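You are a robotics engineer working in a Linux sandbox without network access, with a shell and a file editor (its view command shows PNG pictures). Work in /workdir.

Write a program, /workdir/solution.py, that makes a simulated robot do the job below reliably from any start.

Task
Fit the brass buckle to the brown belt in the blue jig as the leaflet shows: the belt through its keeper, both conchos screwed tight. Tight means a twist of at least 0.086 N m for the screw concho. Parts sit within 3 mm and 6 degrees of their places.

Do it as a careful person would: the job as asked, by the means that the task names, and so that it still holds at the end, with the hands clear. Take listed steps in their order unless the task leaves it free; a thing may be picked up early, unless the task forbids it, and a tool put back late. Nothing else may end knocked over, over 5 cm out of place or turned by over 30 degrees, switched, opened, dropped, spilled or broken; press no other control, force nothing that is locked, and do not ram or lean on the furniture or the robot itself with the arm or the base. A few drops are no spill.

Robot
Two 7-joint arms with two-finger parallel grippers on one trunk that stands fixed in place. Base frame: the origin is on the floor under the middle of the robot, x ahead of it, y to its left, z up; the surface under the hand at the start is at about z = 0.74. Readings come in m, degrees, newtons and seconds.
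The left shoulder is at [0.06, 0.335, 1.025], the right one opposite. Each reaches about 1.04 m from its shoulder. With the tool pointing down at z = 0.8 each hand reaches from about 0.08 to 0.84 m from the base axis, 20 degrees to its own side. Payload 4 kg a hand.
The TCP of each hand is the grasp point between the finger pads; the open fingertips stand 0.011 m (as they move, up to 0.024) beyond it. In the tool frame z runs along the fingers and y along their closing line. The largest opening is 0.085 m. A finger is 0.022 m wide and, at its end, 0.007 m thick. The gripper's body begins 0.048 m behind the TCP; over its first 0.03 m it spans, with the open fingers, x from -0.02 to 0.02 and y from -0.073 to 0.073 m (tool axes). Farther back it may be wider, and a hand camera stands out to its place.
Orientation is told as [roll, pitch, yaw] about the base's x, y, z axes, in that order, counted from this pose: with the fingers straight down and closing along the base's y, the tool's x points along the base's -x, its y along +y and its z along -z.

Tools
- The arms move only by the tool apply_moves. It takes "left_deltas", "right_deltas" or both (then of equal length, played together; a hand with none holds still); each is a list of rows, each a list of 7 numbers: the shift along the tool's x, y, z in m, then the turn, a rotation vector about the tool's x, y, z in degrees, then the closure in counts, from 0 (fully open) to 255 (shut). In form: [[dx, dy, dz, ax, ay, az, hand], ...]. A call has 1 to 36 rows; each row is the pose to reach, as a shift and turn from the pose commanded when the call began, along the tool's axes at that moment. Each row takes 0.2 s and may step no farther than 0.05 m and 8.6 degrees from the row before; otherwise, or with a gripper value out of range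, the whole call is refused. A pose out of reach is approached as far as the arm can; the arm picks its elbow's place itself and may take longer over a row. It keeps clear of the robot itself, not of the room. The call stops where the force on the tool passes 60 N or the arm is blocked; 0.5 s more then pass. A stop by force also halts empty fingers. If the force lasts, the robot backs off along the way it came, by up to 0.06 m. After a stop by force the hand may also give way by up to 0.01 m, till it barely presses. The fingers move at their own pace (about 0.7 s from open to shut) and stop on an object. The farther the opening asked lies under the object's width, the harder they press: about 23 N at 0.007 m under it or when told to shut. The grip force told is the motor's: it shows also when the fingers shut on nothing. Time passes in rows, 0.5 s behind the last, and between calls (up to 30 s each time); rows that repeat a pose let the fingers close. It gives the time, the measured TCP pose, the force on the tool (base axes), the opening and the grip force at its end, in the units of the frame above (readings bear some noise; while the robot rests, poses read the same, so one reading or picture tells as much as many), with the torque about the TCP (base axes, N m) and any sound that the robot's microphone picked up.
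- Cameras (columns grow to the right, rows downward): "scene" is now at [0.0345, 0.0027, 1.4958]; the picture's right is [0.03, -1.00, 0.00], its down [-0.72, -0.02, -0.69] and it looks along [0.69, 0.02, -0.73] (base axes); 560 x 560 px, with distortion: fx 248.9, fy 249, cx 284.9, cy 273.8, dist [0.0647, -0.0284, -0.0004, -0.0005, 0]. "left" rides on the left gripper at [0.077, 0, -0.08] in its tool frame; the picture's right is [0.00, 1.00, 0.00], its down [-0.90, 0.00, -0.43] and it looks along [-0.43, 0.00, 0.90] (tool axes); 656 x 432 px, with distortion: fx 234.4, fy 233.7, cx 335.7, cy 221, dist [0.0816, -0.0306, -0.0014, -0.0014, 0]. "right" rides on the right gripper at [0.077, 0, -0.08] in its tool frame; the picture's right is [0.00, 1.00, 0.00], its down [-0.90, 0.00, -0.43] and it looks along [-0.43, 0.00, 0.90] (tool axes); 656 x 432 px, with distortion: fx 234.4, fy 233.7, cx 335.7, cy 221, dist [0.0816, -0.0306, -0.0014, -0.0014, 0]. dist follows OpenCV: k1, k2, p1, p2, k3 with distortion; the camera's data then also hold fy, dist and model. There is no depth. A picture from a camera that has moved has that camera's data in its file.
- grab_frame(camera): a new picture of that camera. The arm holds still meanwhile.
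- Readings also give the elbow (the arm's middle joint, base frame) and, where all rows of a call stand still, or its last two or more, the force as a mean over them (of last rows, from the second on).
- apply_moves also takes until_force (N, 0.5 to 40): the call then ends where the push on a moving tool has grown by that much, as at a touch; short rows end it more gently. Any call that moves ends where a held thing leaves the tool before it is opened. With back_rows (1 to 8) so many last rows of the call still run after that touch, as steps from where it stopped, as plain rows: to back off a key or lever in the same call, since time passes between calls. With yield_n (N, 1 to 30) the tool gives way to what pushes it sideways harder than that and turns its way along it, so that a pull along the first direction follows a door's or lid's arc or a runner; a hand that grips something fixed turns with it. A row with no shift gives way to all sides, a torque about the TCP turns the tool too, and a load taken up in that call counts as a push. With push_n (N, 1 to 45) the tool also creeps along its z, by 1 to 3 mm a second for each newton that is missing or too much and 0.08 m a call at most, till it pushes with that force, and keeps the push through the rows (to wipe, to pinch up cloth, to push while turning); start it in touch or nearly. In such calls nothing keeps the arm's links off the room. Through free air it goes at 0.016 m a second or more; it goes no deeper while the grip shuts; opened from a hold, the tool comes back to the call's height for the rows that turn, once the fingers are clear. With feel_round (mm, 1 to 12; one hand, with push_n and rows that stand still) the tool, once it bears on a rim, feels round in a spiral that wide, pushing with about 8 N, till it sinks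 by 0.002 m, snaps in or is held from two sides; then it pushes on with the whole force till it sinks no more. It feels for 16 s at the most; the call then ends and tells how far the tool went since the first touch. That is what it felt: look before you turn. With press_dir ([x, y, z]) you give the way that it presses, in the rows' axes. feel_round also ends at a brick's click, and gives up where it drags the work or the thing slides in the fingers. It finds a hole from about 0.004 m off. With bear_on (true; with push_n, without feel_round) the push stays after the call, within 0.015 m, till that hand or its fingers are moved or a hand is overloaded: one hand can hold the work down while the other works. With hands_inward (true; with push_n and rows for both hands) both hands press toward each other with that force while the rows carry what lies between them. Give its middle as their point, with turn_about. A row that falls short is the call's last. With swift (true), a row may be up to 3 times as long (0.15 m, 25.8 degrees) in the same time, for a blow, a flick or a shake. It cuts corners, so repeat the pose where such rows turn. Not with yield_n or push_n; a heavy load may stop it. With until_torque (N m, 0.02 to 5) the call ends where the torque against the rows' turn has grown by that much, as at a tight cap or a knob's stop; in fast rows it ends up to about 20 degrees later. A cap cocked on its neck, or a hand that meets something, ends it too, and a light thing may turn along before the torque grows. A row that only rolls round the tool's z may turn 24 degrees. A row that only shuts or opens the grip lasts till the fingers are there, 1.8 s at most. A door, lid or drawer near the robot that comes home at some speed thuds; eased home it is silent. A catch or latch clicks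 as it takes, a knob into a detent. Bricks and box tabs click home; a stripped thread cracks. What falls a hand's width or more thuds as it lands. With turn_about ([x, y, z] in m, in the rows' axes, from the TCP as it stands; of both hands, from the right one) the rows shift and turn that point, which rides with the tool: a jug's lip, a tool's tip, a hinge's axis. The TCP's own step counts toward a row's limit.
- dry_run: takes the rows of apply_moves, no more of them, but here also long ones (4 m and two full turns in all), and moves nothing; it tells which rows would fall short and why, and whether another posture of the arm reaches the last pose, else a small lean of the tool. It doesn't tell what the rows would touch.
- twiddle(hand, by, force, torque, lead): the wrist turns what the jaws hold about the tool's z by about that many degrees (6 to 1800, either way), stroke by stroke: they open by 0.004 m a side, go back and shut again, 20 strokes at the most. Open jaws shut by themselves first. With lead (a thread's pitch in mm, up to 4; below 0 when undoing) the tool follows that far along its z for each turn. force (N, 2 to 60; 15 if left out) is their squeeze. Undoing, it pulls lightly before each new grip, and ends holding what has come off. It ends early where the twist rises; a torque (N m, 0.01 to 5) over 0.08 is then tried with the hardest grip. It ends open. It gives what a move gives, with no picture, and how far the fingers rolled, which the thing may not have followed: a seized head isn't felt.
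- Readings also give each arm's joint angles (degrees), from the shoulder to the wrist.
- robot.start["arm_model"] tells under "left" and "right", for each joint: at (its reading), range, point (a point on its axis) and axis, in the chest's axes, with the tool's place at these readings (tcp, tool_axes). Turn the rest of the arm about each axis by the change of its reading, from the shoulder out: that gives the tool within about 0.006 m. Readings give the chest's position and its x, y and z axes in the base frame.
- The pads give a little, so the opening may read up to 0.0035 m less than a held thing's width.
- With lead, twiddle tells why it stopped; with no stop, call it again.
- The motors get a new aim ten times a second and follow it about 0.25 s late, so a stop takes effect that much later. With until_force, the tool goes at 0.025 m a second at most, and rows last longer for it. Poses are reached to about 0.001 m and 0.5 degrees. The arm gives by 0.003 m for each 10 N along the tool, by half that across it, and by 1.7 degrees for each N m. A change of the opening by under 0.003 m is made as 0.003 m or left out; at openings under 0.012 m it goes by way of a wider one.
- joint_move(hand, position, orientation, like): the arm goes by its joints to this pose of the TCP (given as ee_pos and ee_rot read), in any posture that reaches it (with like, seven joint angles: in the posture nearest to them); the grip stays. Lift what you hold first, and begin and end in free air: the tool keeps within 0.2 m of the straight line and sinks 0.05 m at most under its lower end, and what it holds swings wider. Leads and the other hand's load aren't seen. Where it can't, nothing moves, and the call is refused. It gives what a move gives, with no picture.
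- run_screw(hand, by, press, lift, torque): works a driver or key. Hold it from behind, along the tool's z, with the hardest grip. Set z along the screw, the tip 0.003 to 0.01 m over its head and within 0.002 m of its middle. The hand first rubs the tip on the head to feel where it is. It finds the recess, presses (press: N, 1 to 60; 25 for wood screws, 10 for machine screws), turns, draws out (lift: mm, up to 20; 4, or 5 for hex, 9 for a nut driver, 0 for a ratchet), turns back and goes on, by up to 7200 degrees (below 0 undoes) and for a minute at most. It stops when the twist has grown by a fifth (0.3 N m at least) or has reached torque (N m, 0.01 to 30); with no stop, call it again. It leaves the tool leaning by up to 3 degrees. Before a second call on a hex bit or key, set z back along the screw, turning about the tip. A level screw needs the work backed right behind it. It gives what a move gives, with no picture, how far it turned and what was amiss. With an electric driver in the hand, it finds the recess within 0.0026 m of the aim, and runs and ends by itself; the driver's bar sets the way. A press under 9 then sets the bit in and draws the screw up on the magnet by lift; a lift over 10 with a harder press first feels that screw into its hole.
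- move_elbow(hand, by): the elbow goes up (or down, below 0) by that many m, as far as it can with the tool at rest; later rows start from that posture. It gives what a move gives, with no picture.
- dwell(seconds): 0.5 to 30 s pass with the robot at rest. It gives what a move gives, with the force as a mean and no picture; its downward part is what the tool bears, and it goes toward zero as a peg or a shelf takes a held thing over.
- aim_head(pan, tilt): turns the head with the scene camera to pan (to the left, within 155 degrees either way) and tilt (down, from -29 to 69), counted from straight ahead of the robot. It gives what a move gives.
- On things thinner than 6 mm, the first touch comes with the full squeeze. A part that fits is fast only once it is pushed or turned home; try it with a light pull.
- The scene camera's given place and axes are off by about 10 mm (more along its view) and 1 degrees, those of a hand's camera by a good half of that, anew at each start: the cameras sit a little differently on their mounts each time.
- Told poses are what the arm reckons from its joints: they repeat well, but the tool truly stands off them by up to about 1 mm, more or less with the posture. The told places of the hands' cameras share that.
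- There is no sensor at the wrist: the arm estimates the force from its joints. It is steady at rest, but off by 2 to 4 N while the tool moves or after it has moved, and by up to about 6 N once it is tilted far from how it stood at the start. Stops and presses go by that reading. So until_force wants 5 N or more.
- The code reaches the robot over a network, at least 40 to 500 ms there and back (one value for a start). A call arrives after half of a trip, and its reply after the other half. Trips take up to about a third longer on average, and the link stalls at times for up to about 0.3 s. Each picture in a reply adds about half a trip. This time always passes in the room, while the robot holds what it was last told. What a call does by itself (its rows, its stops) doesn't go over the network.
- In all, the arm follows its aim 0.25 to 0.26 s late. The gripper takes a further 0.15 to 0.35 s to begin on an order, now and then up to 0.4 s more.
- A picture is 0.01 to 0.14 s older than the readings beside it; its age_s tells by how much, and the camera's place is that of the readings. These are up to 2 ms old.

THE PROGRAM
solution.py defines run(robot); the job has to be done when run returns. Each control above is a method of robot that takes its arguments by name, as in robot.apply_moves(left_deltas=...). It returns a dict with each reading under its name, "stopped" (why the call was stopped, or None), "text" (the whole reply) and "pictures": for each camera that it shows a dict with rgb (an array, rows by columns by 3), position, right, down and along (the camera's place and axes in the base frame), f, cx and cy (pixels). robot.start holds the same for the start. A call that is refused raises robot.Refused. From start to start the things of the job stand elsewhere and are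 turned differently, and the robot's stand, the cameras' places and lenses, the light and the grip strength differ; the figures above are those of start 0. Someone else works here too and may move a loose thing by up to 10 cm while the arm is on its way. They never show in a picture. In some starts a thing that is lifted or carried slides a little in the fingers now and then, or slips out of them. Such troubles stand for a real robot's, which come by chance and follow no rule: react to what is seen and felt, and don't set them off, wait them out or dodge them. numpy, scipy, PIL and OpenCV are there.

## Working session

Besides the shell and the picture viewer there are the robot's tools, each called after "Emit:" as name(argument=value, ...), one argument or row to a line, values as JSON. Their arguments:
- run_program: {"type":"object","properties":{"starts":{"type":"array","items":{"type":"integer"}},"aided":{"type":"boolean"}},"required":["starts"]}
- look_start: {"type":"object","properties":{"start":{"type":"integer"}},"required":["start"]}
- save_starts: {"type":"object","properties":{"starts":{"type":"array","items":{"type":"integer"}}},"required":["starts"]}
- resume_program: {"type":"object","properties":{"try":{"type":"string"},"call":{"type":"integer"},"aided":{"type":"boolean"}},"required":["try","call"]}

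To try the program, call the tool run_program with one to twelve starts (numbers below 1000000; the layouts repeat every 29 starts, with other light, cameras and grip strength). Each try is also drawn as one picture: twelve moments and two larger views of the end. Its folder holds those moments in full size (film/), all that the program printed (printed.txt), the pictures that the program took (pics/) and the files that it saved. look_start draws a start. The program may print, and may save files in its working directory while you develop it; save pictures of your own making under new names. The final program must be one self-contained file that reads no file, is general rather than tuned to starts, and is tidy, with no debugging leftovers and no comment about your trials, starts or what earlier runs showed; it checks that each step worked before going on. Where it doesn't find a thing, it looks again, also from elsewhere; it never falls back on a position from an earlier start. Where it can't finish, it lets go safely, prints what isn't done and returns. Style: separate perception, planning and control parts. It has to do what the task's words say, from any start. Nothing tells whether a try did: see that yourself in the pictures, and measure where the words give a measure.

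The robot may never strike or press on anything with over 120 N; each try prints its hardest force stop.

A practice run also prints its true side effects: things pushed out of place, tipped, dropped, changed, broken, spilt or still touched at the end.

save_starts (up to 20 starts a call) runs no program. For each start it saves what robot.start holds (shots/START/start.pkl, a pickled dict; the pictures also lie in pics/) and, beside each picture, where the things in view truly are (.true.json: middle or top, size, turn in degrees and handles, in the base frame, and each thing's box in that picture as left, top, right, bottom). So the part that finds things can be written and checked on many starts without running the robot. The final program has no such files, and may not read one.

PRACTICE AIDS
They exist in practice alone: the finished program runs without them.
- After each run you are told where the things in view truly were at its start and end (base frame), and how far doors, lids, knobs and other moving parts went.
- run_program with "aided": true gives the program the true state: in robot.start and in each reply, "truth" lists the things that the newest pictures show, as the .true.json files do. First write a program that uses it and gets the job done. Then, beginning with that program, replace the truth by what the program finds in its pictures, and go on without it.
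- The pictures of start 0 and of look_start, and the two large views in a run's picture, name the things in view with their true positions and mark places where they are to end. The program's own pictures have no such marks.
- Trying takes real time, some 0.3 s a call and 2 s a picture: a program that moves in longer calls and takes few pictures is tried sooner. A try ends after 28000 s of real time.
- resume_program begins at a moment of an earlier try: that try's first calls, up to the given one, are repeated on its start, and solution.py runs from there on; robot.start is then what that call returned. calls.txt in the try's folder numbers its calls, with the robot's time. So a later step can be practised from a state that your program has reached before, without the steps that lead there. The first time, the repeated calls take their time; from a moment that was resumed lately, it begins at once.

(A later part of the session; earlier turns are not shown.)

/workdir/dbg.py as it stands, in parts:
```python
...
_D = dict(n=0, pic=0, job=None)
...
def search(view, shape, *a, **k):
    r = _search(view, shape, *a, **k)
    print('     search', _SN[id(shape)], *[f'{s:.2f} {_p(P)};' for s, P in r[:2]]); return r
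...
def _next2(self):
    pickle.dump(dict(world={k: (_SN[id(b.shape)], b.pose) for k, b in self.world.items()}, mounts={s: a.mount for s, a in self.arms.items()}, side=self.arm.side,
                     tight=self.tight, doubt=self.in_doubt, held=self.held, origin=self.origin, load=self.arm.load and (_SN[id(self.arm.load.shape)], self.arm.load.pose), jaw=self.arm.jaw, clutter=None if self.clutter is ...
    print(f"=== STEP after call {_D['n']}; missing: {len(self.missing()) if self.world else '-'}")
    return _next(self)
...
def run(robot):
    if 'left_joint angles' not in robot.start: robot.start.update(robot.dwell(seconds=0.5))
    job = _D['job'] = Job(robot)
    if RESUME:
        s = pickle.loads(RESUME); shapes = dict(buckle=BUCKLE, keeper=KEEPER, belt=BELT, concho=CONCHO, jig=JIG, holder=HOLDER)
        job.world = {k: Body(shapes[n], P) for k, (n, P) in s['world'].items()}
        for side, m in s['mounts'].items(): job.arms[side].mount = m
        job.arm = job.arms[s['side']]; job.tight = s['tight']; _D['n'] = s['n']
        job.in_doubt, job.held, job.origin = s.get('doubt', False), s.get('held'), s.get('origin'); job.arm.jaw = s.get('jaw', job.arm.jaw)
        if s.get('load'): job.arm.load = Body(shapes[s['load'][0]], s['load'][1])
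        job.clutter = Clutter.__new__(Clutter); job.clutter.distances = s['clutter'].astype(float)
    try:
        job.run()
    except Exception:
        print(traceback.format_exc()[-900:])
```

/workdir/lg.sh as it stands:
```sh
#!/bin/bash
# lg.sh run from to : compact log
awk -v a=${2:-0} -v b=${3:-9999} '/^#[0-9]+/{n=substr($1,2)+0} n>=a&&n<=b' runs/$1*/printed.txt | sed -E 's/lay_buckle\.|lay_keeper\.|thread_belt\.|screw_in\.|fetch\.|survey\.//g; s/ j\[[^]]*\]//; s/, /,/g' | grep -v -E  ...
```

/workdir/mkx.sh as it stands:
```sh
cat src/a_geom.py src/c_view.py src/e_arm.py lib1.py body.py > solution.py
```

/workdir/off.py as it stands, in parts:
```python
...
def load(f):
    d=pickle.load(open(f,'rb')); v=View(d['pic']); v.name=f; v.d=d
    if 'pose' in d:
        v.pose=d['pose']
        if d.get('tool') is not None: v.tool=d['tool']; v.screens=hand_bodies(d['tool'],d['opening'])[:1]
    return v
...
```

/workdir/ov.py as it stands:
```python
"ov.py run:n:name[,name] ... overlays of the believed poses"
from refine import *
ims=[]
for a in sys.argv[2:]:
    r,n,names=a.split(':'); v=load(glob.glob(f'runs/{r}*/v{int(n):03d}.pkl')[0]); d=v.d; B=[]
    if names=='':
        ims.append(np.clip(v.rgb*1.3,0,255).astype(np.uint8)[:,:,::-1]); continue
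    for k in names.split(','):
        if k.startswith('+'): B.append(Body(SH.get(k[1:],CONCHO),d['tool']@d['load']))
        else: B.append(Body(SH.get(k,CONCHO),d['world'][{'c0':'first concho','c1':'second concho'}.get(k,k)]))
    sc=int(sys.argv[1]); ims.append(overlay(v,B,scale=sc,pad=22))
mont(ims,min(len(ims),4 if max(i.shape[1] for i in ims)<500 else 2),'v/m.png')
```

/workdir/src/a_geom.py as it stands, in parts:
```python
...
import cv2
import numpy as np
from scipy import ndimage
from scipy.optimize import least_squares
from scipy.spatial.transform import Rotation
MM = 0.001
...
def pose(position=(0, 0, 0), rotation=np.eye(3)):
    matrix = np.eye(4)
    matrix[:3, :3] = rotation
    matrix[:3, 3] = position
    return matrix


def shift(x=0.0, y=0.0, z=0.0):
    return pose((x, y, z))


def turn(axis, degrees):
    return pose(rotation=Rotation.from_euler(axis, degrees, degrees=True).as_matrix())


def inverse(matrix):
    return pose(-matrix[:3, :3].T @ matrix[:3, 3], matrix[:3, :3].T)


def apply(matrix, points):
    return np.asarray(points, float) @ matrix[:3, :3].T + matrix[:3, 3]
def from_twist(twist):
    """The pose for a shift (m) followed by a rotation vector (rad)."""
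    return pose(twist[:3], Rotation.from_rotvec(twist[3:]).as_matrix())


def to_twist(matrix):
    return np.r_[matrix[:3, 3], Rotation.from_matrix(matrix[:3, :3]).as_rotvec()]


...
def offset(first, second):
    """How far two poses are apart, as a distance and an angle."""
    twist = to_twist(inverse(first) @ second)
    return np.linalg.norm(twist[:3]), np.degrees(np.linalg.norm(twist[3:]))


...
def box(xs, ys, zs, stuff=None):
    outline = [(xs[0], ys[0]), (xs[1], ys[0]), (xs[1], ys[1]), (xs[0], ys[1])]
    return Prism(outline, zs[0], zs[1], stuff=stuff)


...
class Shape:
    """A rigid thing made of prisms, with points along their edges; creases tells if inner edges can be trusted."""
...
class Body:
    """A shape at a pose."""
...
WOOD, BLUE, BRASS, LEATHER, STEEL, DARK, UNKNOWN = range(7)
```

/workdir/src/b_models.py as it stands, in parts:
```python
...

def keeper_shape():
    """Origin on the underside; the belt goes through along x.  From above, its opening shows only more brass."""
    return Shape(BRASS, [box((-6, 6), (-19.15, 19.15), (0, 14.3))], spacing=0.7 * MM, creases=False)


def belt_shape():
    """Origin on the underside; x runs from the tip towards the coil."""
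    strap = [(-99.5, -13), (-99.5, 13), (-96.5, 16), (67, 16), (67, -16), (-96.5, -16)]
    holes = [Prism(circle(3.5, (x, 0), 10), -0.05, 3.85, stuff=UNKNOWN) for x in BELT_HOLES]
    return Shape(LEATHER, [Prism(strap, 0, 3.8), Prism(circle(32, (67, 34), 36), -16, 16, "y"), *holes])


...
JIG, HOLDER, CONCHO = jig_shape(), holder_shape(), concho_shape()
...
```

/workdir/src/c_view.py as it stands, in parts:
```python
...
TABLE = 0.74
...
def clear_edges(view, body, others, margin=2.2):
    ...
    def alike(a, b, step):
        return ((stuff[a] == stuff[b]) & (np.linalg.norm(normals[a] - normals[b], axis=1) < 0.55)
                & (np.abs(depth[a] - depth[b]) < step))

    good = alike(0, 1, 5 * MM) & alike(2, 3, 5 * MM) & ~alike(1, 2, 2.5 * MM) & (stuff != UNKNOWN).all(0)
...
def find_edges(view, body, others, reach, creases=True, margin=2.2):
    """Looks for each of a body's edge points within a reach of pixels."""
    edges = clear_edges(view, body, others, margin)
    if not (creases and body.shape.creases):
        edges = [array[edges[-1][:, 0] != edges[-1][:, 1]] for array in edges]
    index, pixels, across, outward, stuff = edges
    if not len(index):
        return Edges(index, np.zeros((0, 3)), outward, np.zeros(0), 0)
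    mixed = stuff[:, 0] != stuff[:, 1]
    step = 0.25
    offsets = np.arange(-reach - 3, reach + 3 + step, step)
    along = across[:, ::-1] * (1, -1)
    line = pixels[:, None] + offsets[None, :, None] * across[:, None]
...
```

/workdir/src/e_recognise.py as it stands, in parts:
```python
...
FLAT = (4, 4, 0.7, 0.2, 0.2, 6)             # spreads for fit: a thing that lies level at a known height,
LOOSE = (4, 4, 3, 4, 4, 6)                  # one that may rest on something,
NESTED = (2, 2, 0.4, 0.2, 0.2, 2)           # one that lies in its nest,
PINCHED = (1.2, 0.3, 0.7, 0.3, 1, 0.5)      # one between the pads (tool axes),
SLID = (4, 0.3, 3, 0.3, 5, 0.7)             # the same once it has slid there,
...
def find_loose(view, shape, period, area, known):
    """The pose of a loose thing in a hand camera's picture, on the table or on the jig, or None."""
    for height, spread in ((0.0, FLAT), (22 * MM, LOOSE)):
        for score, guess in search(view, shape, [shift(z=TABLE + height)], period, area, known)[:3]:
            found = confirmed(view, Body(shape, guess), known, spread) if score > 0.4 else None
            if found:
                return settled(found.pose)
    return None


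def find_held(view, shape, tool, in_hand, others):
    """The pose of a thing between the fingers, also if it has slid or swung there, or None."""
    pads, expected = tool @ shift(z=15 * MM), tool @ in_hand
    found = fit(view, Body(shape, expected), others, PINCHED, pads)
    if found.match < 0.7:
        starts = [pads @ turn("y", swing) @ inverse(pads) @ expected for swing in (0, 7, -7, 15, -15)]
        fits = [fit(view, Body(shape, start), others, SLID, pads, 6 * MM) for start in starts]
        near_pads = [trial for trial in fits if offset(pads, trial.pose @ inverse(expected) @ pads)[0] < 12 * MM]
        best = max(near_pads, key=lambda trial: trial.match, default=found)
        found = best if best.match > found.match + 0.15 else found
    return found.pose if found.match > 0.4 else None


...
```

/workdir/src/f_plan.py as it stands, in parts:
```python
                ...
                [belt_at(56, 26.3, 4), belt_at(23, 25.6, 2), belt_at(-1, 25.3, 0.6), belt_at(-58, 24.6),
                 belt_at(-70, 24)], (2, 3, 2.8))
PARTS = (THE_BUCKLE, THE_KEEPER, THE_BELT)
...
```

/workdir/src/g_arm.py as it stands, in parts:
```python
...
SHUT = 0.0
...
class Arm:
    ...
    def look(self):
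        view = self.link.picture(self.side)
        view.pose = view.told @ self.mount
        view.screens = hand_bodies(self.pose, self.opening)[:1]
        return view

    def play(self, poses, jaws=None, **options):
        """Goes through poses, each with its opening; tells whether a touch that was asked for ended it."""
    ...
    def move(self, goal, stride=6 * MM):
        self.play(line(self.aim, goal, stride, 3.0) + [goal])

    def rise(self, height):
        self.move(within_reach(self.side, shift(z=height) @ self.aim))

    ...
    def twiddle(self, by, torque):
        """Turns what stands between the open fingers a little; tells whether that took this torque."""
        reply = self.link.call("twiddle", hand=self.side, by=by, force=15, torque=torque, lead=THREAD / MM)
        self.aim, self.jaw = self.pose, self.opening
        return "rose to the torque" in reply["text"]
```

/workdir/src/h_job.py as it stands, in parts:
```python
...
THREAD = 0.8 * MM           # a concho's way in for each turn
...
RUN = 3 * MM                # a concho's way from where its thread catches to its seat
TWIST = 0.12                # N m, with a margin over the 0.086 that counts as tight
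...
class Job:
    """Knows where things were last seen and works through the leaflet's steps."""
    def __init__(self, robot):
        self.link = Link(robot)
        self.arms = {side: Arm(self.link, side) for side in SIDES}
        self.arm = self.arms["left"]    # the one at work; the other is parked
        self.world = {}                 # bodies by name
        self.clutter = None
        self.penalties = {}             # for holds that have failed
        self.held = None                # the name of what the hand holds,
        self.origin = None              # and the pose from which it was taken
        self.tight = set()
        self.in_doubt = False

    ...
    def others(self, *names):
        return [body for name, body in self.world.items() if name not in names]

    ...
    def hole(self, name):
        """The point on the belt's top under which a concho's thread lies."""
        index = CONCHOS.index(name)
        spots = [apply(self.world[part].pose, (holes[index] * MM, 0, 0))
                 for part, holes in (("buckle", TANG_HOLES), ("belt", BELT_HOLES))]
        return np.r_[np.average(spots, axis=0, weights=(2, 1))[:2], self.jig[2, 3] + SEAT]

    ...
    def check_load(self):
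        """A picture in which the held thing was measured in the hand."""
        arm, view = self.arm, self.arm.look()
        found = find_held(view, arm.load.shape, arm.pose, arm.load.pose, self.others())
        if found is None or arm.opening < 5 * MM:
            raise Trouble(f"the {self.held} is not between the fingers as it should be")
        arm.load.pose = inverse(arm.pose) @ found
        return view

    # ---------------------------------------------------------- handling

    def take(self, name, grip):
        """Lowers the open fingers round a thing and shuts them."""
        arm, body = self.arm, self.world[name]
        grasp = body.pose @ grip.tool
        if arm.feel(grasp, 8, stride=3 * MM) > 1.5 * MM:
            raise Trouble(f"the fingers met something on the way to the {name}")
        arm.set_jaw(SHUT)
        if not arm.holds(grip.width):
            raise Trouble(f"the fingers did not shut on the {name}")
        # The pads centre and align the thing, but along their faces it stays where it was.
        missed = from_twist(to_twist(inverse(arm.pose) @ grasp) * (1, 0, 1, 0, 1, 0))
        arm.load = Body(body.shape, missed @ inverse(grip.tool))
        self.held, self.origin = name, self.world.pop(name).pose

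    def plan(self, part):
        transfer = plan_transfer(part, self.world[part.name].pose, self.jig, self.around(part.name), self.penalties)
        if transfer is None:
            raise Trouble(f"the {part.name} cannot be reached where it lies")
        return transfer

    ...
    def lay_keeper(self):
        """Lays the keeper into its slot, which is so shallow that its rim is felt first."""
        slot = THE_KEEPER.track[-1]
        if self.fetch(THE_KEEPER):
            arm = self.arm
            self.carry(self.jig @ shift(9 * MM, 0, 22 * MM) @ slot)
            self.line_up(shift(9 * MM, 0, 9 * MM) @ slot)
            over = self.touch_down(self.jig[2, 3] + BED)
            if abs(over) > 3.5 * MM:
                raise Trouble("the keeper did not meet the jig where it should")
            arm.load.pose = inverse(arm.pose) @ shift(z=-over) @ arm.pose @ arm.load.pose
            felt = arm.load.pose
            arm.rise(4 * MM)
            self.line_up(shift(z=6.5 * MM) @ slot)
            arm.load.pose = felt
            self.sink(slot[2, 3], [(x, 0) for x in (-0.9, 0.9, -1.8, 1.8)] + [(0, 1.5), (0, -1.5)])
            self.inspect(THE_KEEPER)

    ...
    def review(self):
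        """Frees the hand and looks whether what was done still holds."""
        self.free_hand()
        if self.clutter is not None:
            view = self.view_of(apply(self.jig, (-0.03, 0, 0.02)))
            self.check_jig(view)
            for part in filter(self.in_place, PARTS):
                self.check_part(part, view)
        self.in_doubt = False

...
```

```bash
cd /workdir && ./lg.sh 018 45 75; echo ...; ./lg.sh 018 104 175 | cut -c1-200
```

```text
#47 119s l hunt.view_of.travel [571.2,283.7,859.4] [-0.3,20.1,174.9] F[0.4,-0.2,0.1] o60.5/0
     search keeper 0.89 [663.5,276.6,740.0] h12.0 t0.0;
     fit  keeper m0.91 c0.90 [662.9,275.7,739.8] h11.3 t0.0 moved 1.1/0.7 | true [0.662,0.275] z0.74 h11.0 t0
     plan keeper ('left',12,0,0.88,None)
#50 124s l pick.travel [661.4,275.0,796.3] [0.0,12.0,-168.9] F[0.3,0.5,-0.5] o56.4/0
     fit  keeper m0.75 c0.89 [662.9,276.1,740.5] h10.9 t0.1 moved 0.7/0.3 | true [0.662,0.275] z0.74 h11.0 t0
#52 126s l pick.move [661.4,275.0,796.5] [0.0,12.0,-168.9] F[0.3,0.5,-0.4] o56.4/0
#53 128s l pick.take.feel [661.5,276.0,772.2] [0.0,12.0,-168.9] F[-0.2,0.1,0.4] o56.4/0
     short -0.1
#55 132s l carry.move [660.7,276.1,790.3] [0.1,12.0,-169.3] F[0.0,1.5,1.7] o38.7/23
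     held keeper m0.98 [662.2,276.5,757.5] h11.0 t0.9 d[-0.0,0.8,-0.9] | true [0.662,0.276] z0.758 h11.0 t0
#57 138s l carry.travel [705.8,-43.8,816.1] [0.0,13.1,90.1] F[1.6,-1.7,-0.4] o38.7/23
     held keeper m0.95 [705.3,-45.2,782.5] h-89.5 t0.4 d[-0.8,0.7,-0.6] | true [0.705,-0.047] z0.784 h-89.0 t1
     fit  jig m0.85 c0.92 [705.3,0.9,739.8] h-89.9 t0.2 moved 0.6/0.1
#59 140s l line_up.move [705.5,-45.0,802.4] [-0.5,13.5,89.4] F[0.7,-1.7,0.3] o38.7/22
     held keeper m0.91 [705.5,-45.9,768.0] h-90.2 t0.4 d[-0.9,0.6,0.1] | true [0.705,-0.048] z0.77 h-90.0 t2
     fit  jig m0.86 c0.93 [705.5,0.9,739.8] h-89.9 t0.1 moved 0.2/0.1
#61 141s l line_up.move [705.2,-45.7,804.5] [0.1,13.5,90.1] F[0.6,-1.8,-0.3] o38.7/22
     held keeper m0.95 [705.0,-46.6,769.7] h-89.7 t0.2 d[-0.1,0.4,-0.1] | true [0.705,-0.048] z0.772 h-90.0 t1
     fit  jig m0.88 c0.94 [705.4,0.8,739.8] h-89.9 t0.1 moved 0.0/0.0
#63 143s l line_up.move [706.0,-45.3,805.5] [-0.6,13.5,89.4] F[1.4,-1.5,-0.5] o38.7/23
#64 146s l touch_down.feel [705.7,-45.5,796.4] [-0.5,13.5,89.4] F[1.4,-0.5,3.0] o38.7/23
#65 148s l touch_down.feel.move [705.6,-45.5,796.4] [-0.5,13.5,89.4] F[2.0,-1.1,0.8] o38.7/23
     short -2.0
#66 148s l rise.move [706.2,-45.5,800.4] [-0.5,13.5,89.4] F[1.4,-0.2,-0.7] o38.7/23
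     held keeper m0.83 [706.5,-46.8,766.7] h-90.4 t0.6 d[0.0,0.9,0.4] | true [0.706,-0.048] z0.768 h-90.0 t2
     fit  jig m0.87 c0.94 [705.5,0.7,739.8] h-89.9 t0.2 moved 0.2/0.0
#68 151s l line_up.move [704.8,-36.6,801.1] [0.0,13.5,90.4] F[0.6,0.4,-0.6] o38.7/23
     held keeper m0.97 [704.9,-38.1,767.1] h-89.3 t0.1 d[0.4,0.3,-0.4] | true [0.704,-0.039] z0.769 h-89.0 t1
     fit  jig m0.85 c0.92 [705.3,0.7,740.0] h-89.9 t0.2 moved 0.2/0.1
#70 152s l line_up.move [705.9,-36.6,800.7] [0.0,13.5,89.9] F[0.3,0.0,-0.6] o38.7/22
#71 155s l sink.touch_down.feel [705.0,-35.7,793.8] [0.0,13.5,89.9] F[0.5,-0.6,1.5] o38.7/22 stopped in row 10 (left hand): force
     short -0.3
#73 158s l inspect.rise.move [705.8,-36.9,828.7] [0.0,13.5,89.9] F[-0.2,-0.4,-0.4] o47.6/0
     fit  jig m0.92 c0.91 [705.6,1.0,739.8] h-89.9 t0.2 moved 0.5/0.2
     fit  keeper m0.93 c0.89 [705.2,-38.0,760.7] h-89.7 t0.0 moved 1.7/0.3 | true [0.704,-0.039] z0.761 h-90.0 t0
=== STEP after call 74; missing: 3
#75 165s l find_conchos.hunt.view_of.use.park.travel [401.3,560.5,1001.3] [0.0,0.4,-145.2] F[-0.2,-0.4,-0.5] o47.6/0
...
#105 221s r inspect.rise.move [704.9,-102.2,843.6] [0.0,32.4,-89.7] F[1.6,0.0,1.1] o41.6/0
     fit  jig m0.93 c0.87 [703.8,0.6,739.6] h-89.8 t0.3 moved 0.2/0.0
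     fit  belt m0.98 c0.95 [703.8,-29.4,763.2] h-89.5 t0.2 moved 0.6/0.2 | true [0.705,-0.029] z0.764 h-90.0 t0
=== STEP after call 106; missing: 2
     plan concho ('right',18,10,80,-20,0.4)
#107 228s r travel [700.1,-214.9,805.0] [-0.1,18.1,-169.8] F[0.7,0.4,1.5] o41.6/0
     fit  holder m0.87 c0.77 [704.6,-240.0,740.8] h90.5 t0.2 moved 1.0/0.2
     fit  concho m0.90 c0.92 [704.6,-214.0,756.8] h10.2 t0.0 moved 0.1/0.0 | true [0.705,-0.214] z0.749 h-90.0 t0
#109 229s r move [702.1,-214.7,799.2] [-0.1,18.1,-169.8] F[0.6,1.5,1.5] o41.6/0
#110 231s r take.feel [701.2,-214.1,784.3] [-0.1,18.1,-169.8] F[1.4,1.4,1.6] o41.6/0
     short -0.2
#112 235s r carry.move [700.9,-214.3,802.7] [-0.2,18.1,-169.8] F[1.0,1.0,0.0] o21.6/23
     held concho m0.62 [704.4,-213.6,775.1] h10.3 t0.2 d[0.1,0.1,0.1] | true [0.705,-0.214] z0.767 h-90.0 t0
#114 241s r carry.travel [704.1,38.5,816.7] [-0.2,17.9,-100.3] F[1.5,0.4,1.5] o21.6/23
     held concho m0.54 [704.5,42.6,789.0] h79.9 t0.2 d[0.6,0.3,-0.1] | true [0.705,0.042] z0.781 h-20.0 t1
     fit  jig m0.93 c0.86 [704.5,0.7,740.0] h-89.8 t0.2 moved 0.7/0.1
#116 244s r line_up.move [703.9,37.5,805.6] [-0.2,17.9,-100.3] F[1.9,1.1,1.5] o21.6/23
     held concho m0.76 [704.0,41.3,777.9] h79.9 t0.3 d[-0.3,-0.0,-0.2] | true [0.705,0.041] z0.77 h-21.0 t1
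     fit  jig m0.93 c0.86 [704.4,0.4,739.9] h-89.8 t0.0 moved 0.3/0.1
#118 245s r line_up.move [703.9,37.4,805.6] [0.2,18.5,-100.2] F[1.6,1.1,1.3] o21.6/23
#119 248s r sink.touch_down.feel [703.8,38.2,798.5] [0.3,18.5,-100.2] F[-0.2,-0.5,6.1] o21.6/23
#120 249s r sink.touch_down.feel.move [703.8,38.2,798.5] [0.2,18.5,-100.2] F[1.8,0.8,1.1] o21.6/23
     short -0.1
#122 258s r turn_tight [703.7,38.7,798.3] [0.0,18.0,-99.7] F[1.7,0.4,1.3] o30.8/0
#123 265s r turn_tight [704.3,38.0,798.1] [-0.1,18.0,-99.9] F[1.5,0.1,1.3] o30.4/0
#124 272s r turn_tight [704.5,37.9,798.8] [-0.1,17.8,-100.1] F[1.7,1.6,1.6] o30.4/0
#125 279s r turn_tight [703.2,39.2,797.4] [-0.1,17.9,-99.9] F[1.2,0.6,1.1] o30.8/0
#126 286s r turn_tight [704.1,38.4,796.6] [-0.1,18.0,-100.3] F[1.5,0.9,1.0] o30.8/0
#127 293s r turn_tight [703.1,38.9,797.6] [0.4,18.1,-99.9] F[1.5,0.8,1.4] o30.4/0
#128 300s r turn_tight [704.4,38.4,796.7] [0.0,18.2,-100.0] F[1.1,0.4,2.2] o30.8/0
#129 307s r turn_tight [703.9,38.3,797.2] [-0.1,18.0,-99.8] F[2.3,0.6,1.6] o30.4/0
#130 314s r turn_tight [703.5,38.7,796.7] [0.3,17.9,-99.8] F[0.5,-0.2,1.6] o30.4/0
#131 321s r turn_tight [704.3,38.1,796.9] [0.1,18.0,-99.7] F[2.4,1.0,1.1] o30.8/0
#132 328s r turn_tight [703.7,38.4,795.5] [-0.3,18.1,-100.0] F[1.0,0.5,0.9] o30.4/0
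#133 336s r turn_tight [703.5,38.7,795.6] [0.0,18.0,-100.3] F[1.6,0.9,1.0] o30.4/0
#134 342s r turn_tight [703.6,38.7,795.0] [0.0,18.2,-100.1] F[0.5,0.4,2.1] o30.8/0
#135 349s r turn_tight [704.5,38.3,796.3] [-0.3,17.8,-100.0] F[2.6,0.5,1.3] o30.8/0
#136 353s r turn_tight.move [701.7,40.0,796.0] [-0.1,17.9,-140.0] F[1.3,0.6,1.9] o30.8/0
#137 365s r turn_tight.twiddle [702.4,39.7,796.3] [-3.6,17.7,-150.9] F[1.7,0.3,1.3] o32.4/0 fingers rolled: 2.0 strokes: 2 stopped: the twist at the wrist rose to the tor
#138 369s r turn_tight.move [704.4,38.4,796.0] [0.2,18.2,-99.9] F[1.3,0.2,2.0] o32.4/0
#139 371s r turn_tight.rise.move [703.9,38.0,820.6] [0.2,18.2,-99.9] F[2.2,0.1,0.7] o32.4/0
=== STEP after call 139; missing: 1
     plan concho ('right',14,6,82,-28,0.2)
#141 378s r travel [702.0,-265.6,805.5] [-0.1,13.9,-174.3] F[0.3,0.8,2.1] o40.4/0
     fit  holder m0.87 c0.86 [704.1,-240.2,739.5] h90.2 t0.1 moved 1.4/0.2
     fit  concho m0.97 c0.98 [704.0,-266.0,754.7] h5.7 t0.0 moved 0.4/0.0 | true [0.705,-0.266] z0.749 h-90.0 t0
#143 380s r move [701.1,-265.8,796.5] [-0.1,13.8,-174.3] F[0.6,1.7,0.4] o40.4/0
#144 382s r take.feel [701.5,-266.6,782.2] [-0.1,13.8,-174.3] F[0.8,1.0,2.1] o40.4/0
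     short 0.0
#146 385s r carry.move [701.4,-266.5,800.6] [-0.1,14.3,-174.3] F[0.4,1.1,1.8] o22.0/23
     held concho m0.58 [703.4,-266.4,773.2] h5.8 t0.3 d[-0.6,-0.3,-0.3] | true [0.705,-0.267] z0.767 h-90.0 t0
#148 391s r carry.travel [705.0,-4.2,816.0] [-0.2,14.4,-98.6] F[0.9,0.1,1.1] o22.0/23
     FAIL concho m0.40 [705.4,-2.2,788.7] h81.6 t0.2 d[-0.0,0.0,-0.0] | true [0.706,-0.001] z0.783 h-15.0 t0
!!! TROUBLE at 149: the second concho is not between the fingers as it should be
the second concho is not between the fingers as it should be
=== STEP after call 149; missing: 1
#150 394s r review.free_hand.put_aside.set_down.carry.move [704.8,-4.3,834.8] [-0.2,14.4,-98.5] F[1.2,-0.5,0.3] o22.0/22
     held concho m0.59 [705.0,-1.7,807.8] h81.7 t0.7 d[0.7,-0.1,-0.5] | true [0.706,-0.001] z0.802 h-15.0 t0
#152 400s r review.free_hand.put_aside.set_down.carry.travel [701.9,-266.6,796.5] [-0.2,15.0,-174.3] F[0.0,0.9,1.2] o22.0/22
     held concho m0.55 [704.6,-266.3,769.7] h5.8 t0.4 d[-0.2,-0.3,0.4] | true [0.706,-0.266] z0.763 h-90.0 t1
#154 402s r review.free_hand.put_aside.set_down.move [701.8,-266.5,789.6] [-0.2,14.5,-174.3] F[0.8,0.1,1.4] o22.0/23
#155 405s r review.free_hand.put_aside.set_down.touch_down.feel [701.9,-266.3,782.1] [-0.2,14.5,-174.3] F[-0.2,0.6,1.6] o22.0/23 stopped in row 13 (right hand): force
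     short 0.6
#157 408s r review.free_hand.rise.move [702.1,-265.9,812.8] [-0.2,14.6,-174.4] F[0.4,0.4,1.3] o30.8/0
#158 413s r review.view_of.use.park.travel [399.0,-559.5,999.5] [0.1,-0.1,145.2] F[1.6,0.9,1.6] o30.8/0
#160 419s l review.view_of.travel [623.4,68.0,870.5] [0.0,19.9,155.3] F[0.7,-0.6,1.0] o60.8/0
     fit  jig m0.94 c0.81 [705.8,1.0,739.9] h-89.9 t0.0 moved 1.5/0.2
     fit  buckle m0.85 c0.86 [704.8,51.7,760.0] h-89.6 t0.1 moved 1.5/0.2 | true [0.705,0.052] z0.76 h-89.0 t0
     fit  keeper m0.61 c0.82 [706.6,-38.0,760.7] h-89.3 t0.0 moved 1.1/0.3 | true [0.705,-0.038] z0.761 h-89.0 t0
     fit  belt m0.93 c0.91 [706.3,-30.5,764.0] h-89.0 t0.2 moved 1.5/0.7 | true [0.706,-0.03] z0.764 h-89.0 t0
=== STEP after call 161; missing: 2
#162 425s l hunt.view_of.use.park.travel [401.4,560.4,1000.2] [0.0,0.2,-145.2] F[-0.2,0.0,0.6] o60.8/0
#164 430s r hunt.view_of.travel [628.0,-68.6,909.4] [0.1,20.1,-155.1] F[1.6,1.2,1.6] o60.8/0
     search belt
     search belt
#166 435s r hunt.view_of.travel [714.9,-119.2,908.4] [-0.2,20.1,-85.2] F[1.6,0.6,1.0] o60.8/0
     search belt
     search belt
#168 441s r hunt.overview.park.travel [398.5,-559.3,998.6] [-0.1,0.0,144.9] F[0.6,1.0,0.7] o60.8/0
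#169 442s r hunt.overview [398.4,-559.2,998.6] [-0.1,0.0,144.9] F[0.6,1.0,0.7] o60.8/0
     search jig 0.38 [719.2,16.8,740.0] h88.0 t0.0;
     search belt 0.47 [775.1,523.4,740.0] h-104.0 t0.0; 0.39 [724.0,564.0,740.0] h-153.3 t0.0;
#171 446s l hunt.view_of.travel [447.4,347.1,851.1] [0.0,19.8,-177.5] F[0.4,0.7,0.3] o60.8/0
     search belt
     search belt
#173 449s l hunt.view_of.travel [637.4,348.4,851.1] [0.0,20.0,-178.0] F[-0.1,0.8,1.9] o60.8/0
     search belt 0.45 [771.9,490.4,740.0] h-94.7 t0.0; 0.27 [717.4,509.4,740.0] h-54.7 t0.0;
     FAIL belt m0.11 c0.72 [772.1,490.8,740.3] h-95.0 t0.1 moved 0.5/0.3 | true [0.706,-0.03] z0.764 h-89.0 t0
     search belt 0.45 [761.4,485.7,762.0] h-96.0 t0.0; 0.26 [708.4,501.3,762.0] h-53.4 t0.0;
     FAIL belt m0.13 c0.68 [763.4,491.8,763.6] h-90.8 t7.9 moved 6.6/9.3 | true [0.706,-0.03] z0.764 h-89.0 t0
#175 454s l hunt.view_of.travel [454.0,157.3,850.5] [0.0,20.0,156.1] F[-0.5,0.3,1.2] o60.8/0
```

```bash
cd /workdir && ./lg.sh 018 176 236 | grep -v -E "^#.*(travel|move)" | cut -c1-160 | head -60; python3 ov.py 5 018:113:+concho 018:115:+concho 018:117:+concho 018:147:+concho 018:149:+concho 018:151:+concho 018:161:c0,keeper
```

```text
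     search belt
     search belt
     search belt 0.03 [772.7,398.7,740.0] h-108.0 t0.0;
     search belt
     search belt
     search belt
     search belt
     search belt
     search belt
     search belt
     search belt
     search belt
!!! TROUBLE at 187: the belt was not found
the belt was not found
=== STEP after call 187; missing: 2
     fit  jig m0.84 c0.58 [706.1,0.8,739.9] h-89.9 t0.0 moved 0.3/0.0
     fit  buckle m0.86 c0.41 [706.1,52.6,759.9] h-89.4 t0.1 moved 1.4/0.3 | true [0.705,0.052] z0.76 h-89.0 t0
     FAIL keeper m0.43 c0.75 [706.8,-38.7,760.9] h-86.6 t0.0 moved 0.5/2.7 | true [0.705,-0.038] z0.761 h-89.0 t0
=== STEP after call 191; missing: 3
     search keeper
     search keeper
     search keeper
     search keeper
#198 508s r hunt.overview [401.7,-560.6,1001.4] [0.1,0.0,145.1] F[0.3,1.1,1.0] o60.8/0
     search jig 0.40 [717.4,14.5,740.0] h86.7 t0.0;
     search belt 0.46 [779.9,492.0,740.0] h-108.0 t0.0; 0.40 [725.4,564.7,740.0] h-153.3 t0.0;
     search keeper 0.45 [605.0,552.9,740.0] h114.7 t0.0; 0.43 [603.6,477.0,740.0] h145.4 t0.0;
     search keeper 0.37 [603.7,469.3,740.0] h121.4 t0.0; 0.33 [611.0,547.7,740.0] h4.0 t0.0;
     search keeper 0.36 [597.8,477.8,762.0] h114.7 t0.0; 0.32 [604.6,544.0,762.0] h-5.3 t0.0;
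     search keeper 0.44 [603.0,557.6,740.0] h57.4 t0.0; 0.43 [603.9,482.9,740.0] h54.7 t0.0;
     FAIL keeper m0.27 c0.58 [601.1,557.5,740.3] h63.8 t0.1 moved 2.0/6.4 | true [0.705,-0.038] z0.761 h-89.0 t0
     FAIL keeper m0.20 c0.58 [602.8,483.4,740.2] h56.6 t0.0 moved 1.2/1.9 | true [0.705,-0.038] z0.761 h-89.0 t0
     search keeper 0.42 [592.1,532.4,762.0] h64.0 t0.0; 0.40 [592.0,468.3,762.0] h44.0 t0.0;
     FAIL keeper m0.11 c0.49 [589.9,527.7,766.4] h65.8 t2.1 moved 6.9/2.8 | true [0.705,-0.038] z0.761 h-89.0 t0
     FAIL keeper m0.27 c0.51 [589.3,468.5,764.0] h46.3 t2.4 moved 3.4/3.3 | true [0.705,-0.038] z0.761 h-89.0 t0
     search keeper 0.44 [599.8,552.7,740.0] h109.3 t0.0; 0.42 [602.8,478.7,740.0] h116.0 t0.0;
     FAIL keeper m0.24 c0.58 [597.8,552.5,740.1] h111.8 t0.0 moved 2.0/2.5 | true [0.705,-0.038] z0.761 h-89.0 t0
     FAIL keeper m0.11 c0.59 [603.0,478.8,740.3] h113.5 t0.0 moved 0.4/2.5 | true [0.705,-0.038] z0.761 h-89.0 t0
     search keeper 0.42 [607.5,527.5,762.0] h114.7 t0.0; 0.40 [615.1,464.4,762.0] h132.0 t0.0;
     FAIL keeper m0.21 c0.51 [606.8,523.9,764.7] h117.7 t2.4 moved 4.6/3.9 | true [0.705,-0.038] z0.761 h-89.0 t0
     FAIL keeper m0.07 c0.50 [617.0,462.8,765.6] h133.9 t3.3 moved 4.4/3.8 | true [0.705,-0.038] z0.761 h-89.0 t0
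     search keeper
     search keeper
     search keeper 0.48 [603.4,474.3,740.0] h42.7 t0.0;
     FAIL keeper m0.27 c0.63 [603.4,473.1,740.0] h42.3 t0.0 moved 1.2/0.5 | true [0.705,-0.038] z0.761 h-89.0 t0
     search keeper -1.00 [606.3,443.4,762.0] h49.4 t0.0;
     search keeper
     search keeper
     search keeper
     search keeper
     search keeper
     search keeper
     search keeper
     search keeper
!!! TROUBLE at 218: the keeper was not found
the keeper was not found
=== STEP after call 218; missing: 3
     fit  jig m0.87 c0.57 [706.4,0.9,739.9] h-89.9 t0.0 moved 0.3/0.1
=== STEP after call 222; missing: 4
     search buckle
```

View /workdir/v/m.png

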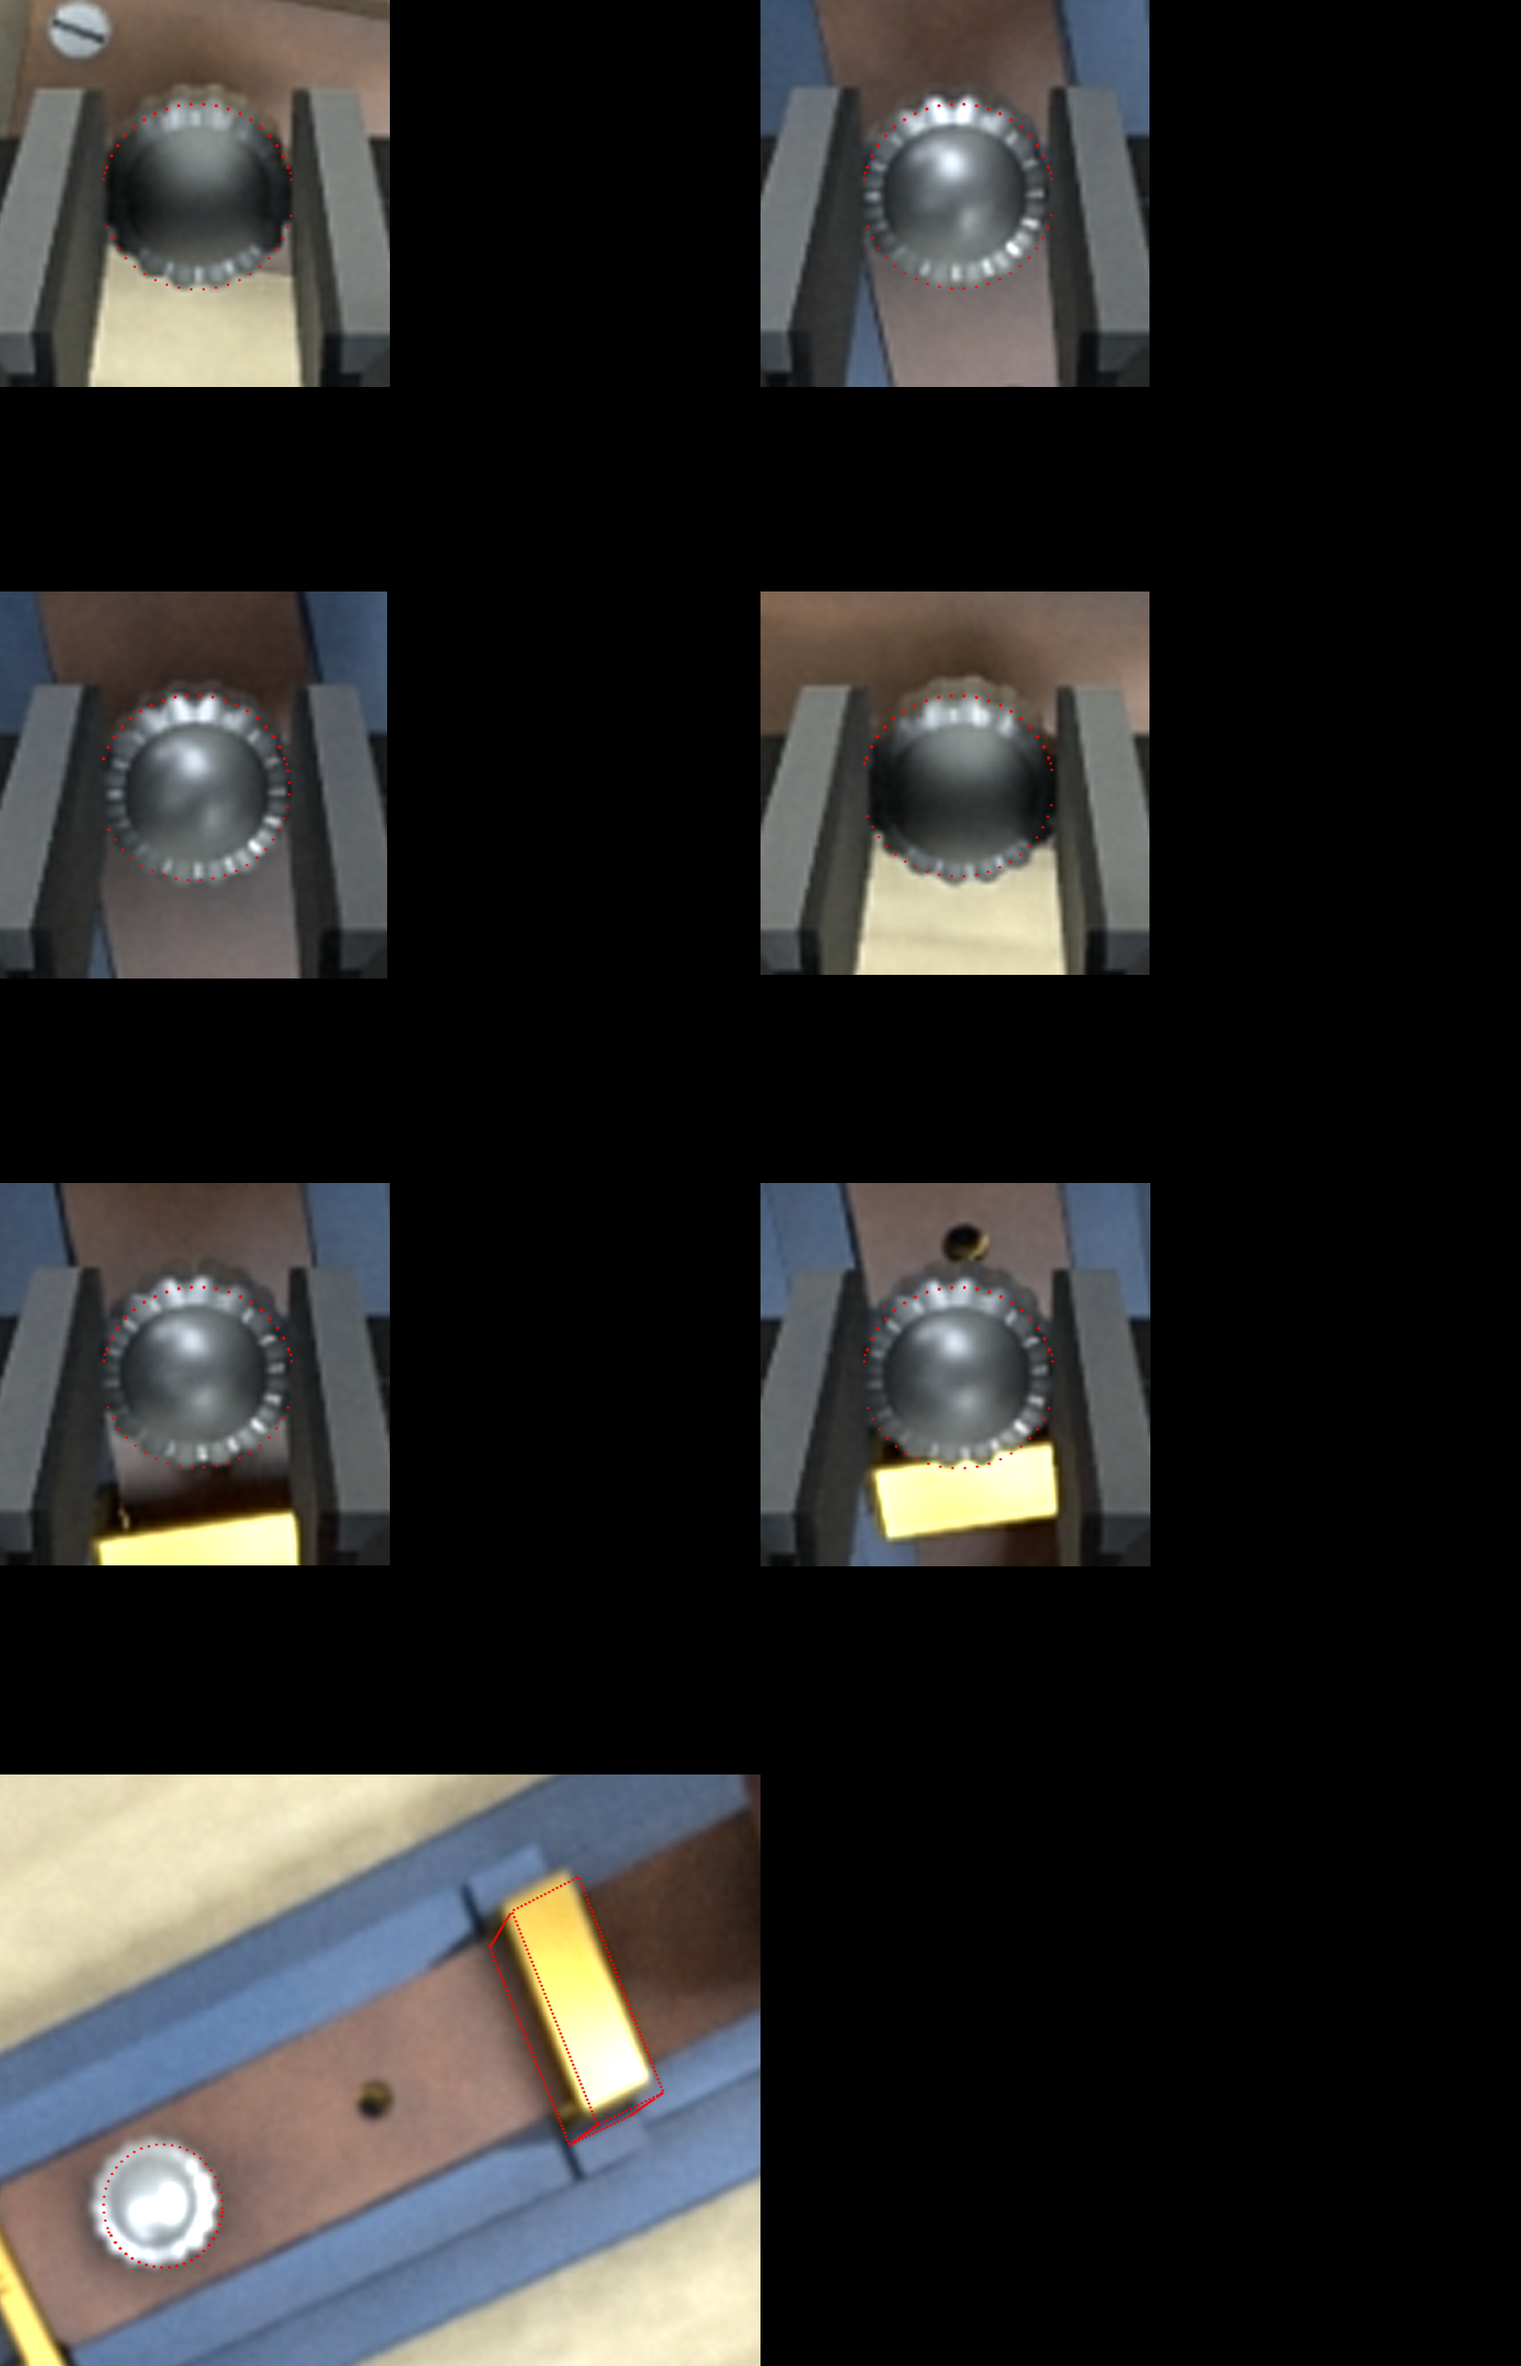

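```bash
cd /workdir && python3 - <<'E'
import pickle,numpy as np
for n in (161,191,222):
    J=pickle.load(open(f'runs/018_start0/state{n}.pkl','rb'))['world']['jig'][1]; print(n,np.abs(J[:3,:3]@J[:3,:3].T-np.eye(3)).max())
p='src/a_geom.py'; s=open(p).read()
s=s.replace('''def inverse(matrix):
    return pose(-matrix[:3, :3].T @ matrix[:3, 3], matrix[:3, :3].T)


''','').replace("import numpy as np\n","import numpy as np\nfrom numpy.linalg import inv as inverse\n")
open(p,'w').write(s)
p='src/b_models.py'; s=open(p).read()
a=s.index('def keeper_shape'); b=s.index('def belt_shape')
s=s[:a]+'''def keeper_shape():
    """Origin on the underside; the belt goes through along x."""
    bars = [box((-6, 6), (-19.1, 19.1), heights) for heights in ((0, 2), (12.2, 14.2))]
    ends = [box((-6, 6), sides, (2, 12.2)) for sides in ((17.1, 19.1), (-19.1, -17.1))]
    return Shape(BRASS, bars + ends, spacing=0.7 * MM, creases=False)


'''+s[b:]
open(p,'w').write(s)
p='src/c_view.py'; s=open(p).read()
s=s.replace('''        return ((stuff[a] == stuff[b]) & (np.linalg.norm(normals[a] - normals[b], axis=1) < 0.55)
                & (np.abs(depth[a] - depth[b]) < step))
''','''        smooth = (np.linalg.norm(normals[a] - normals[b], axis=1) < 0.55) & (np.abs(depth[a] - depth[b]) < step)
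        return (stuff[a] == stuff[b]) & (smooth | (own[a] + own[b] == 2) & (not shape.creases))
''')
s=s.replace("    if not (creases and body.shape.creases):\n","    if not creases:\n")
open(p,'w').write(s)

p='src/e_recognise.py'; s=open(p).read()
s=s.replace("PINCHED = (1.2, 0.3, 0.7, 0.3, 1, 0.5) ","PINCHED = (1, 0.3, 0.5, 0.3, 0.8, 0.5) ")
s=s.replace("    return found.pose if found.match > 0.4 else None","    return found.pose if found.match > (0.2 if shape is CONCHO else 0.4) else None")
s=s.replace('''    for height, spread in ((0.0, FLAT), (22 * MM, LOOSE)):
        for score, guess in search(view, shape, [shift(z=TABLE + height)], period, area, known)[:3]:
''','''    alike = [body for body in known if body.shape is not JIG]
    for height, spread in ((0.0, FLAT), (22 * MM, LOOSE)):
        for score, guess in search(view, shape, [shift(z=TABLE + height)], period, area, alike)[:3]:
''')
open(p,'w').write(s)

p='src/f_plan.py'; s=open(p).read()
s=s.replace("(2, 3, 2.8))","(2.5, 3.5, 2.8))")
open(p,'w').write(s)

p='src/h_job.py'; s=open(p).read()
s=s.replace('''        found = find_held(view, arm.load.shape, arm.pose, arm.load.pose, self.others())
''','''        found = find_held(view, arm.load.shape, arm.pose, self.hold, self.others())
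''')
s=s.replace('''        arm.load.pose = inverse(arm.pose) @ found
        return view''','''        arm.load.pose = inverse(arm.pose) @ found
        distance, angle = offset(self.hold, arm.load.pose)
        if distance > 2 * MM or angle > 1.5:
            self.hold = arm.load.pose
        return view''')
s=s.replace('''        arm.load = Body(body.shape, missed @ inverse(grip.tool))
        self.held, self.origin = name, self.world.pop(name).pose''','''        self.held, self.hold, self.origin = name, missed @ inverse(grip.tool), self.world.pop(name).pose
        arm.load = Body(body.shape, self.hold)''')
s=s.replace('''            arm.load.pose = inverse(arm.pose) @ shift(z=-over) @ arm.pose @ arm.load.pose
            felt = arm.load.pose
''','''            self.hold = inverse(arm.pose) @ shift(z=-over) @ arm.pose @ arm.load.pose
''').replace("            arm.load.pose = felt\n","            arm.load.pose = self.hold\n")
s=s.replace("        self.origin = None              # and the pose","        self.hold = None                # its pose in the hand when it was gripped or last slid,\n        self.origin = None              # and the pose")
s=s.replace('''            for part in filter(self.in_place, PARTS):
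''','''            for part in () if self.tight else filter(self.in_place, PARTS):
''')
open(p,'w').write(s)
s=open('dbg.py').read()
s=s.replace("origin=self.origin,","origin=self.origin, hold=self.hold,").replace("        if s.get('load'):","        job.hold = s.get('hold')\n        if s.get('load'):")
s=s.replace("        job.world = {k: Body(shapes[n], P)","        job.world = {k: Body(shapes[n], from_twist(to_twist(P)))")
open('dbg.py','w').write(s)
E
python3 t8.py | tail -8
cat > exp.py <<'E'

def _tt(self, name, plan):
    arm, axis = self.arm, self.hole(name)[:2]
    spare, stroke = arm.jaw, plan.first - plan.last
    def hand(facing, turned):
        height = self.hole(name)[2] + max(RUN - THREAD * turned / 360, 0.0)
        return shift(*axis, height) @ turn("z", facing) @ plan.grip.tool
    def tr():
        arm.look(); print('    T', [(t['centre'], t['yaw'], t.get('tilt')) for t in _D['last']['truth'] if t['name'] == 'screw concho'])
    turned = 0.0
    def tw(torque):
        arm.move(hand(plan.first - stroke / 2 + 10, turned)); print('    TW', turned, torque, arm.twiddle(20, torque)); arm.move(hand(plan.first, turned)); tr()
    tr(); tw(TWIST)
    for k in range(13):
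        shares = np.linspace(0, 1, int(np.ceil(stroke / 7.5)) + 1)
        forth = [hand(plan.first - share * stroke, turned + share * stroke) for share in shares]
        turned += stroke
        back = [hand(plan.first - share * stroke, turned) for share in shares[::-1]]
        arm.play(forth + back, [SHUT] * len(forth) + [spare] * len(back)); tr()
        if k in (1, 5, 9): tw(TWIST)
    for t in (0.12, 0.2, 0.3, 0.45, 0.6): tw(t)
    arm.rise(25 * MM); self.tight.add(name)
Job.turn_tight = _tt
E
python3 mk.py exp runs/018_start0 139
```

```text
161 0.0013621017725917728
191 0.006829083720455875
222 0.03461496053201296
keeper 54 0.92 116 [ 0.1  0.2 -0.5  0.   0.4 -0.2]
   wide 0.91 115 [-0.3  0.1  0.5  0.   7.5 -0.3]
keeper 56 0.98 114 [-0.   0.  -0.4 -0.   0.2  0.2]
   wide 0.98 114 [-0.6  0.1 -0.9  0.   3.2  0.1]
keeper 58 1.0 107 [ 0.2 -0.  -0.3 -0.   0.3 -0.1]
   wide 1.0 106 [-0.2 -0.1  0.  -0.1  4.9 -0.1]
table 47 0.92 178 [ 1.8  1.2 -0.1 -0.   0.   0.6]
table 49 0.85 178 [ 1.3  1.1  0.7 -0.   0.1  0.8]
```

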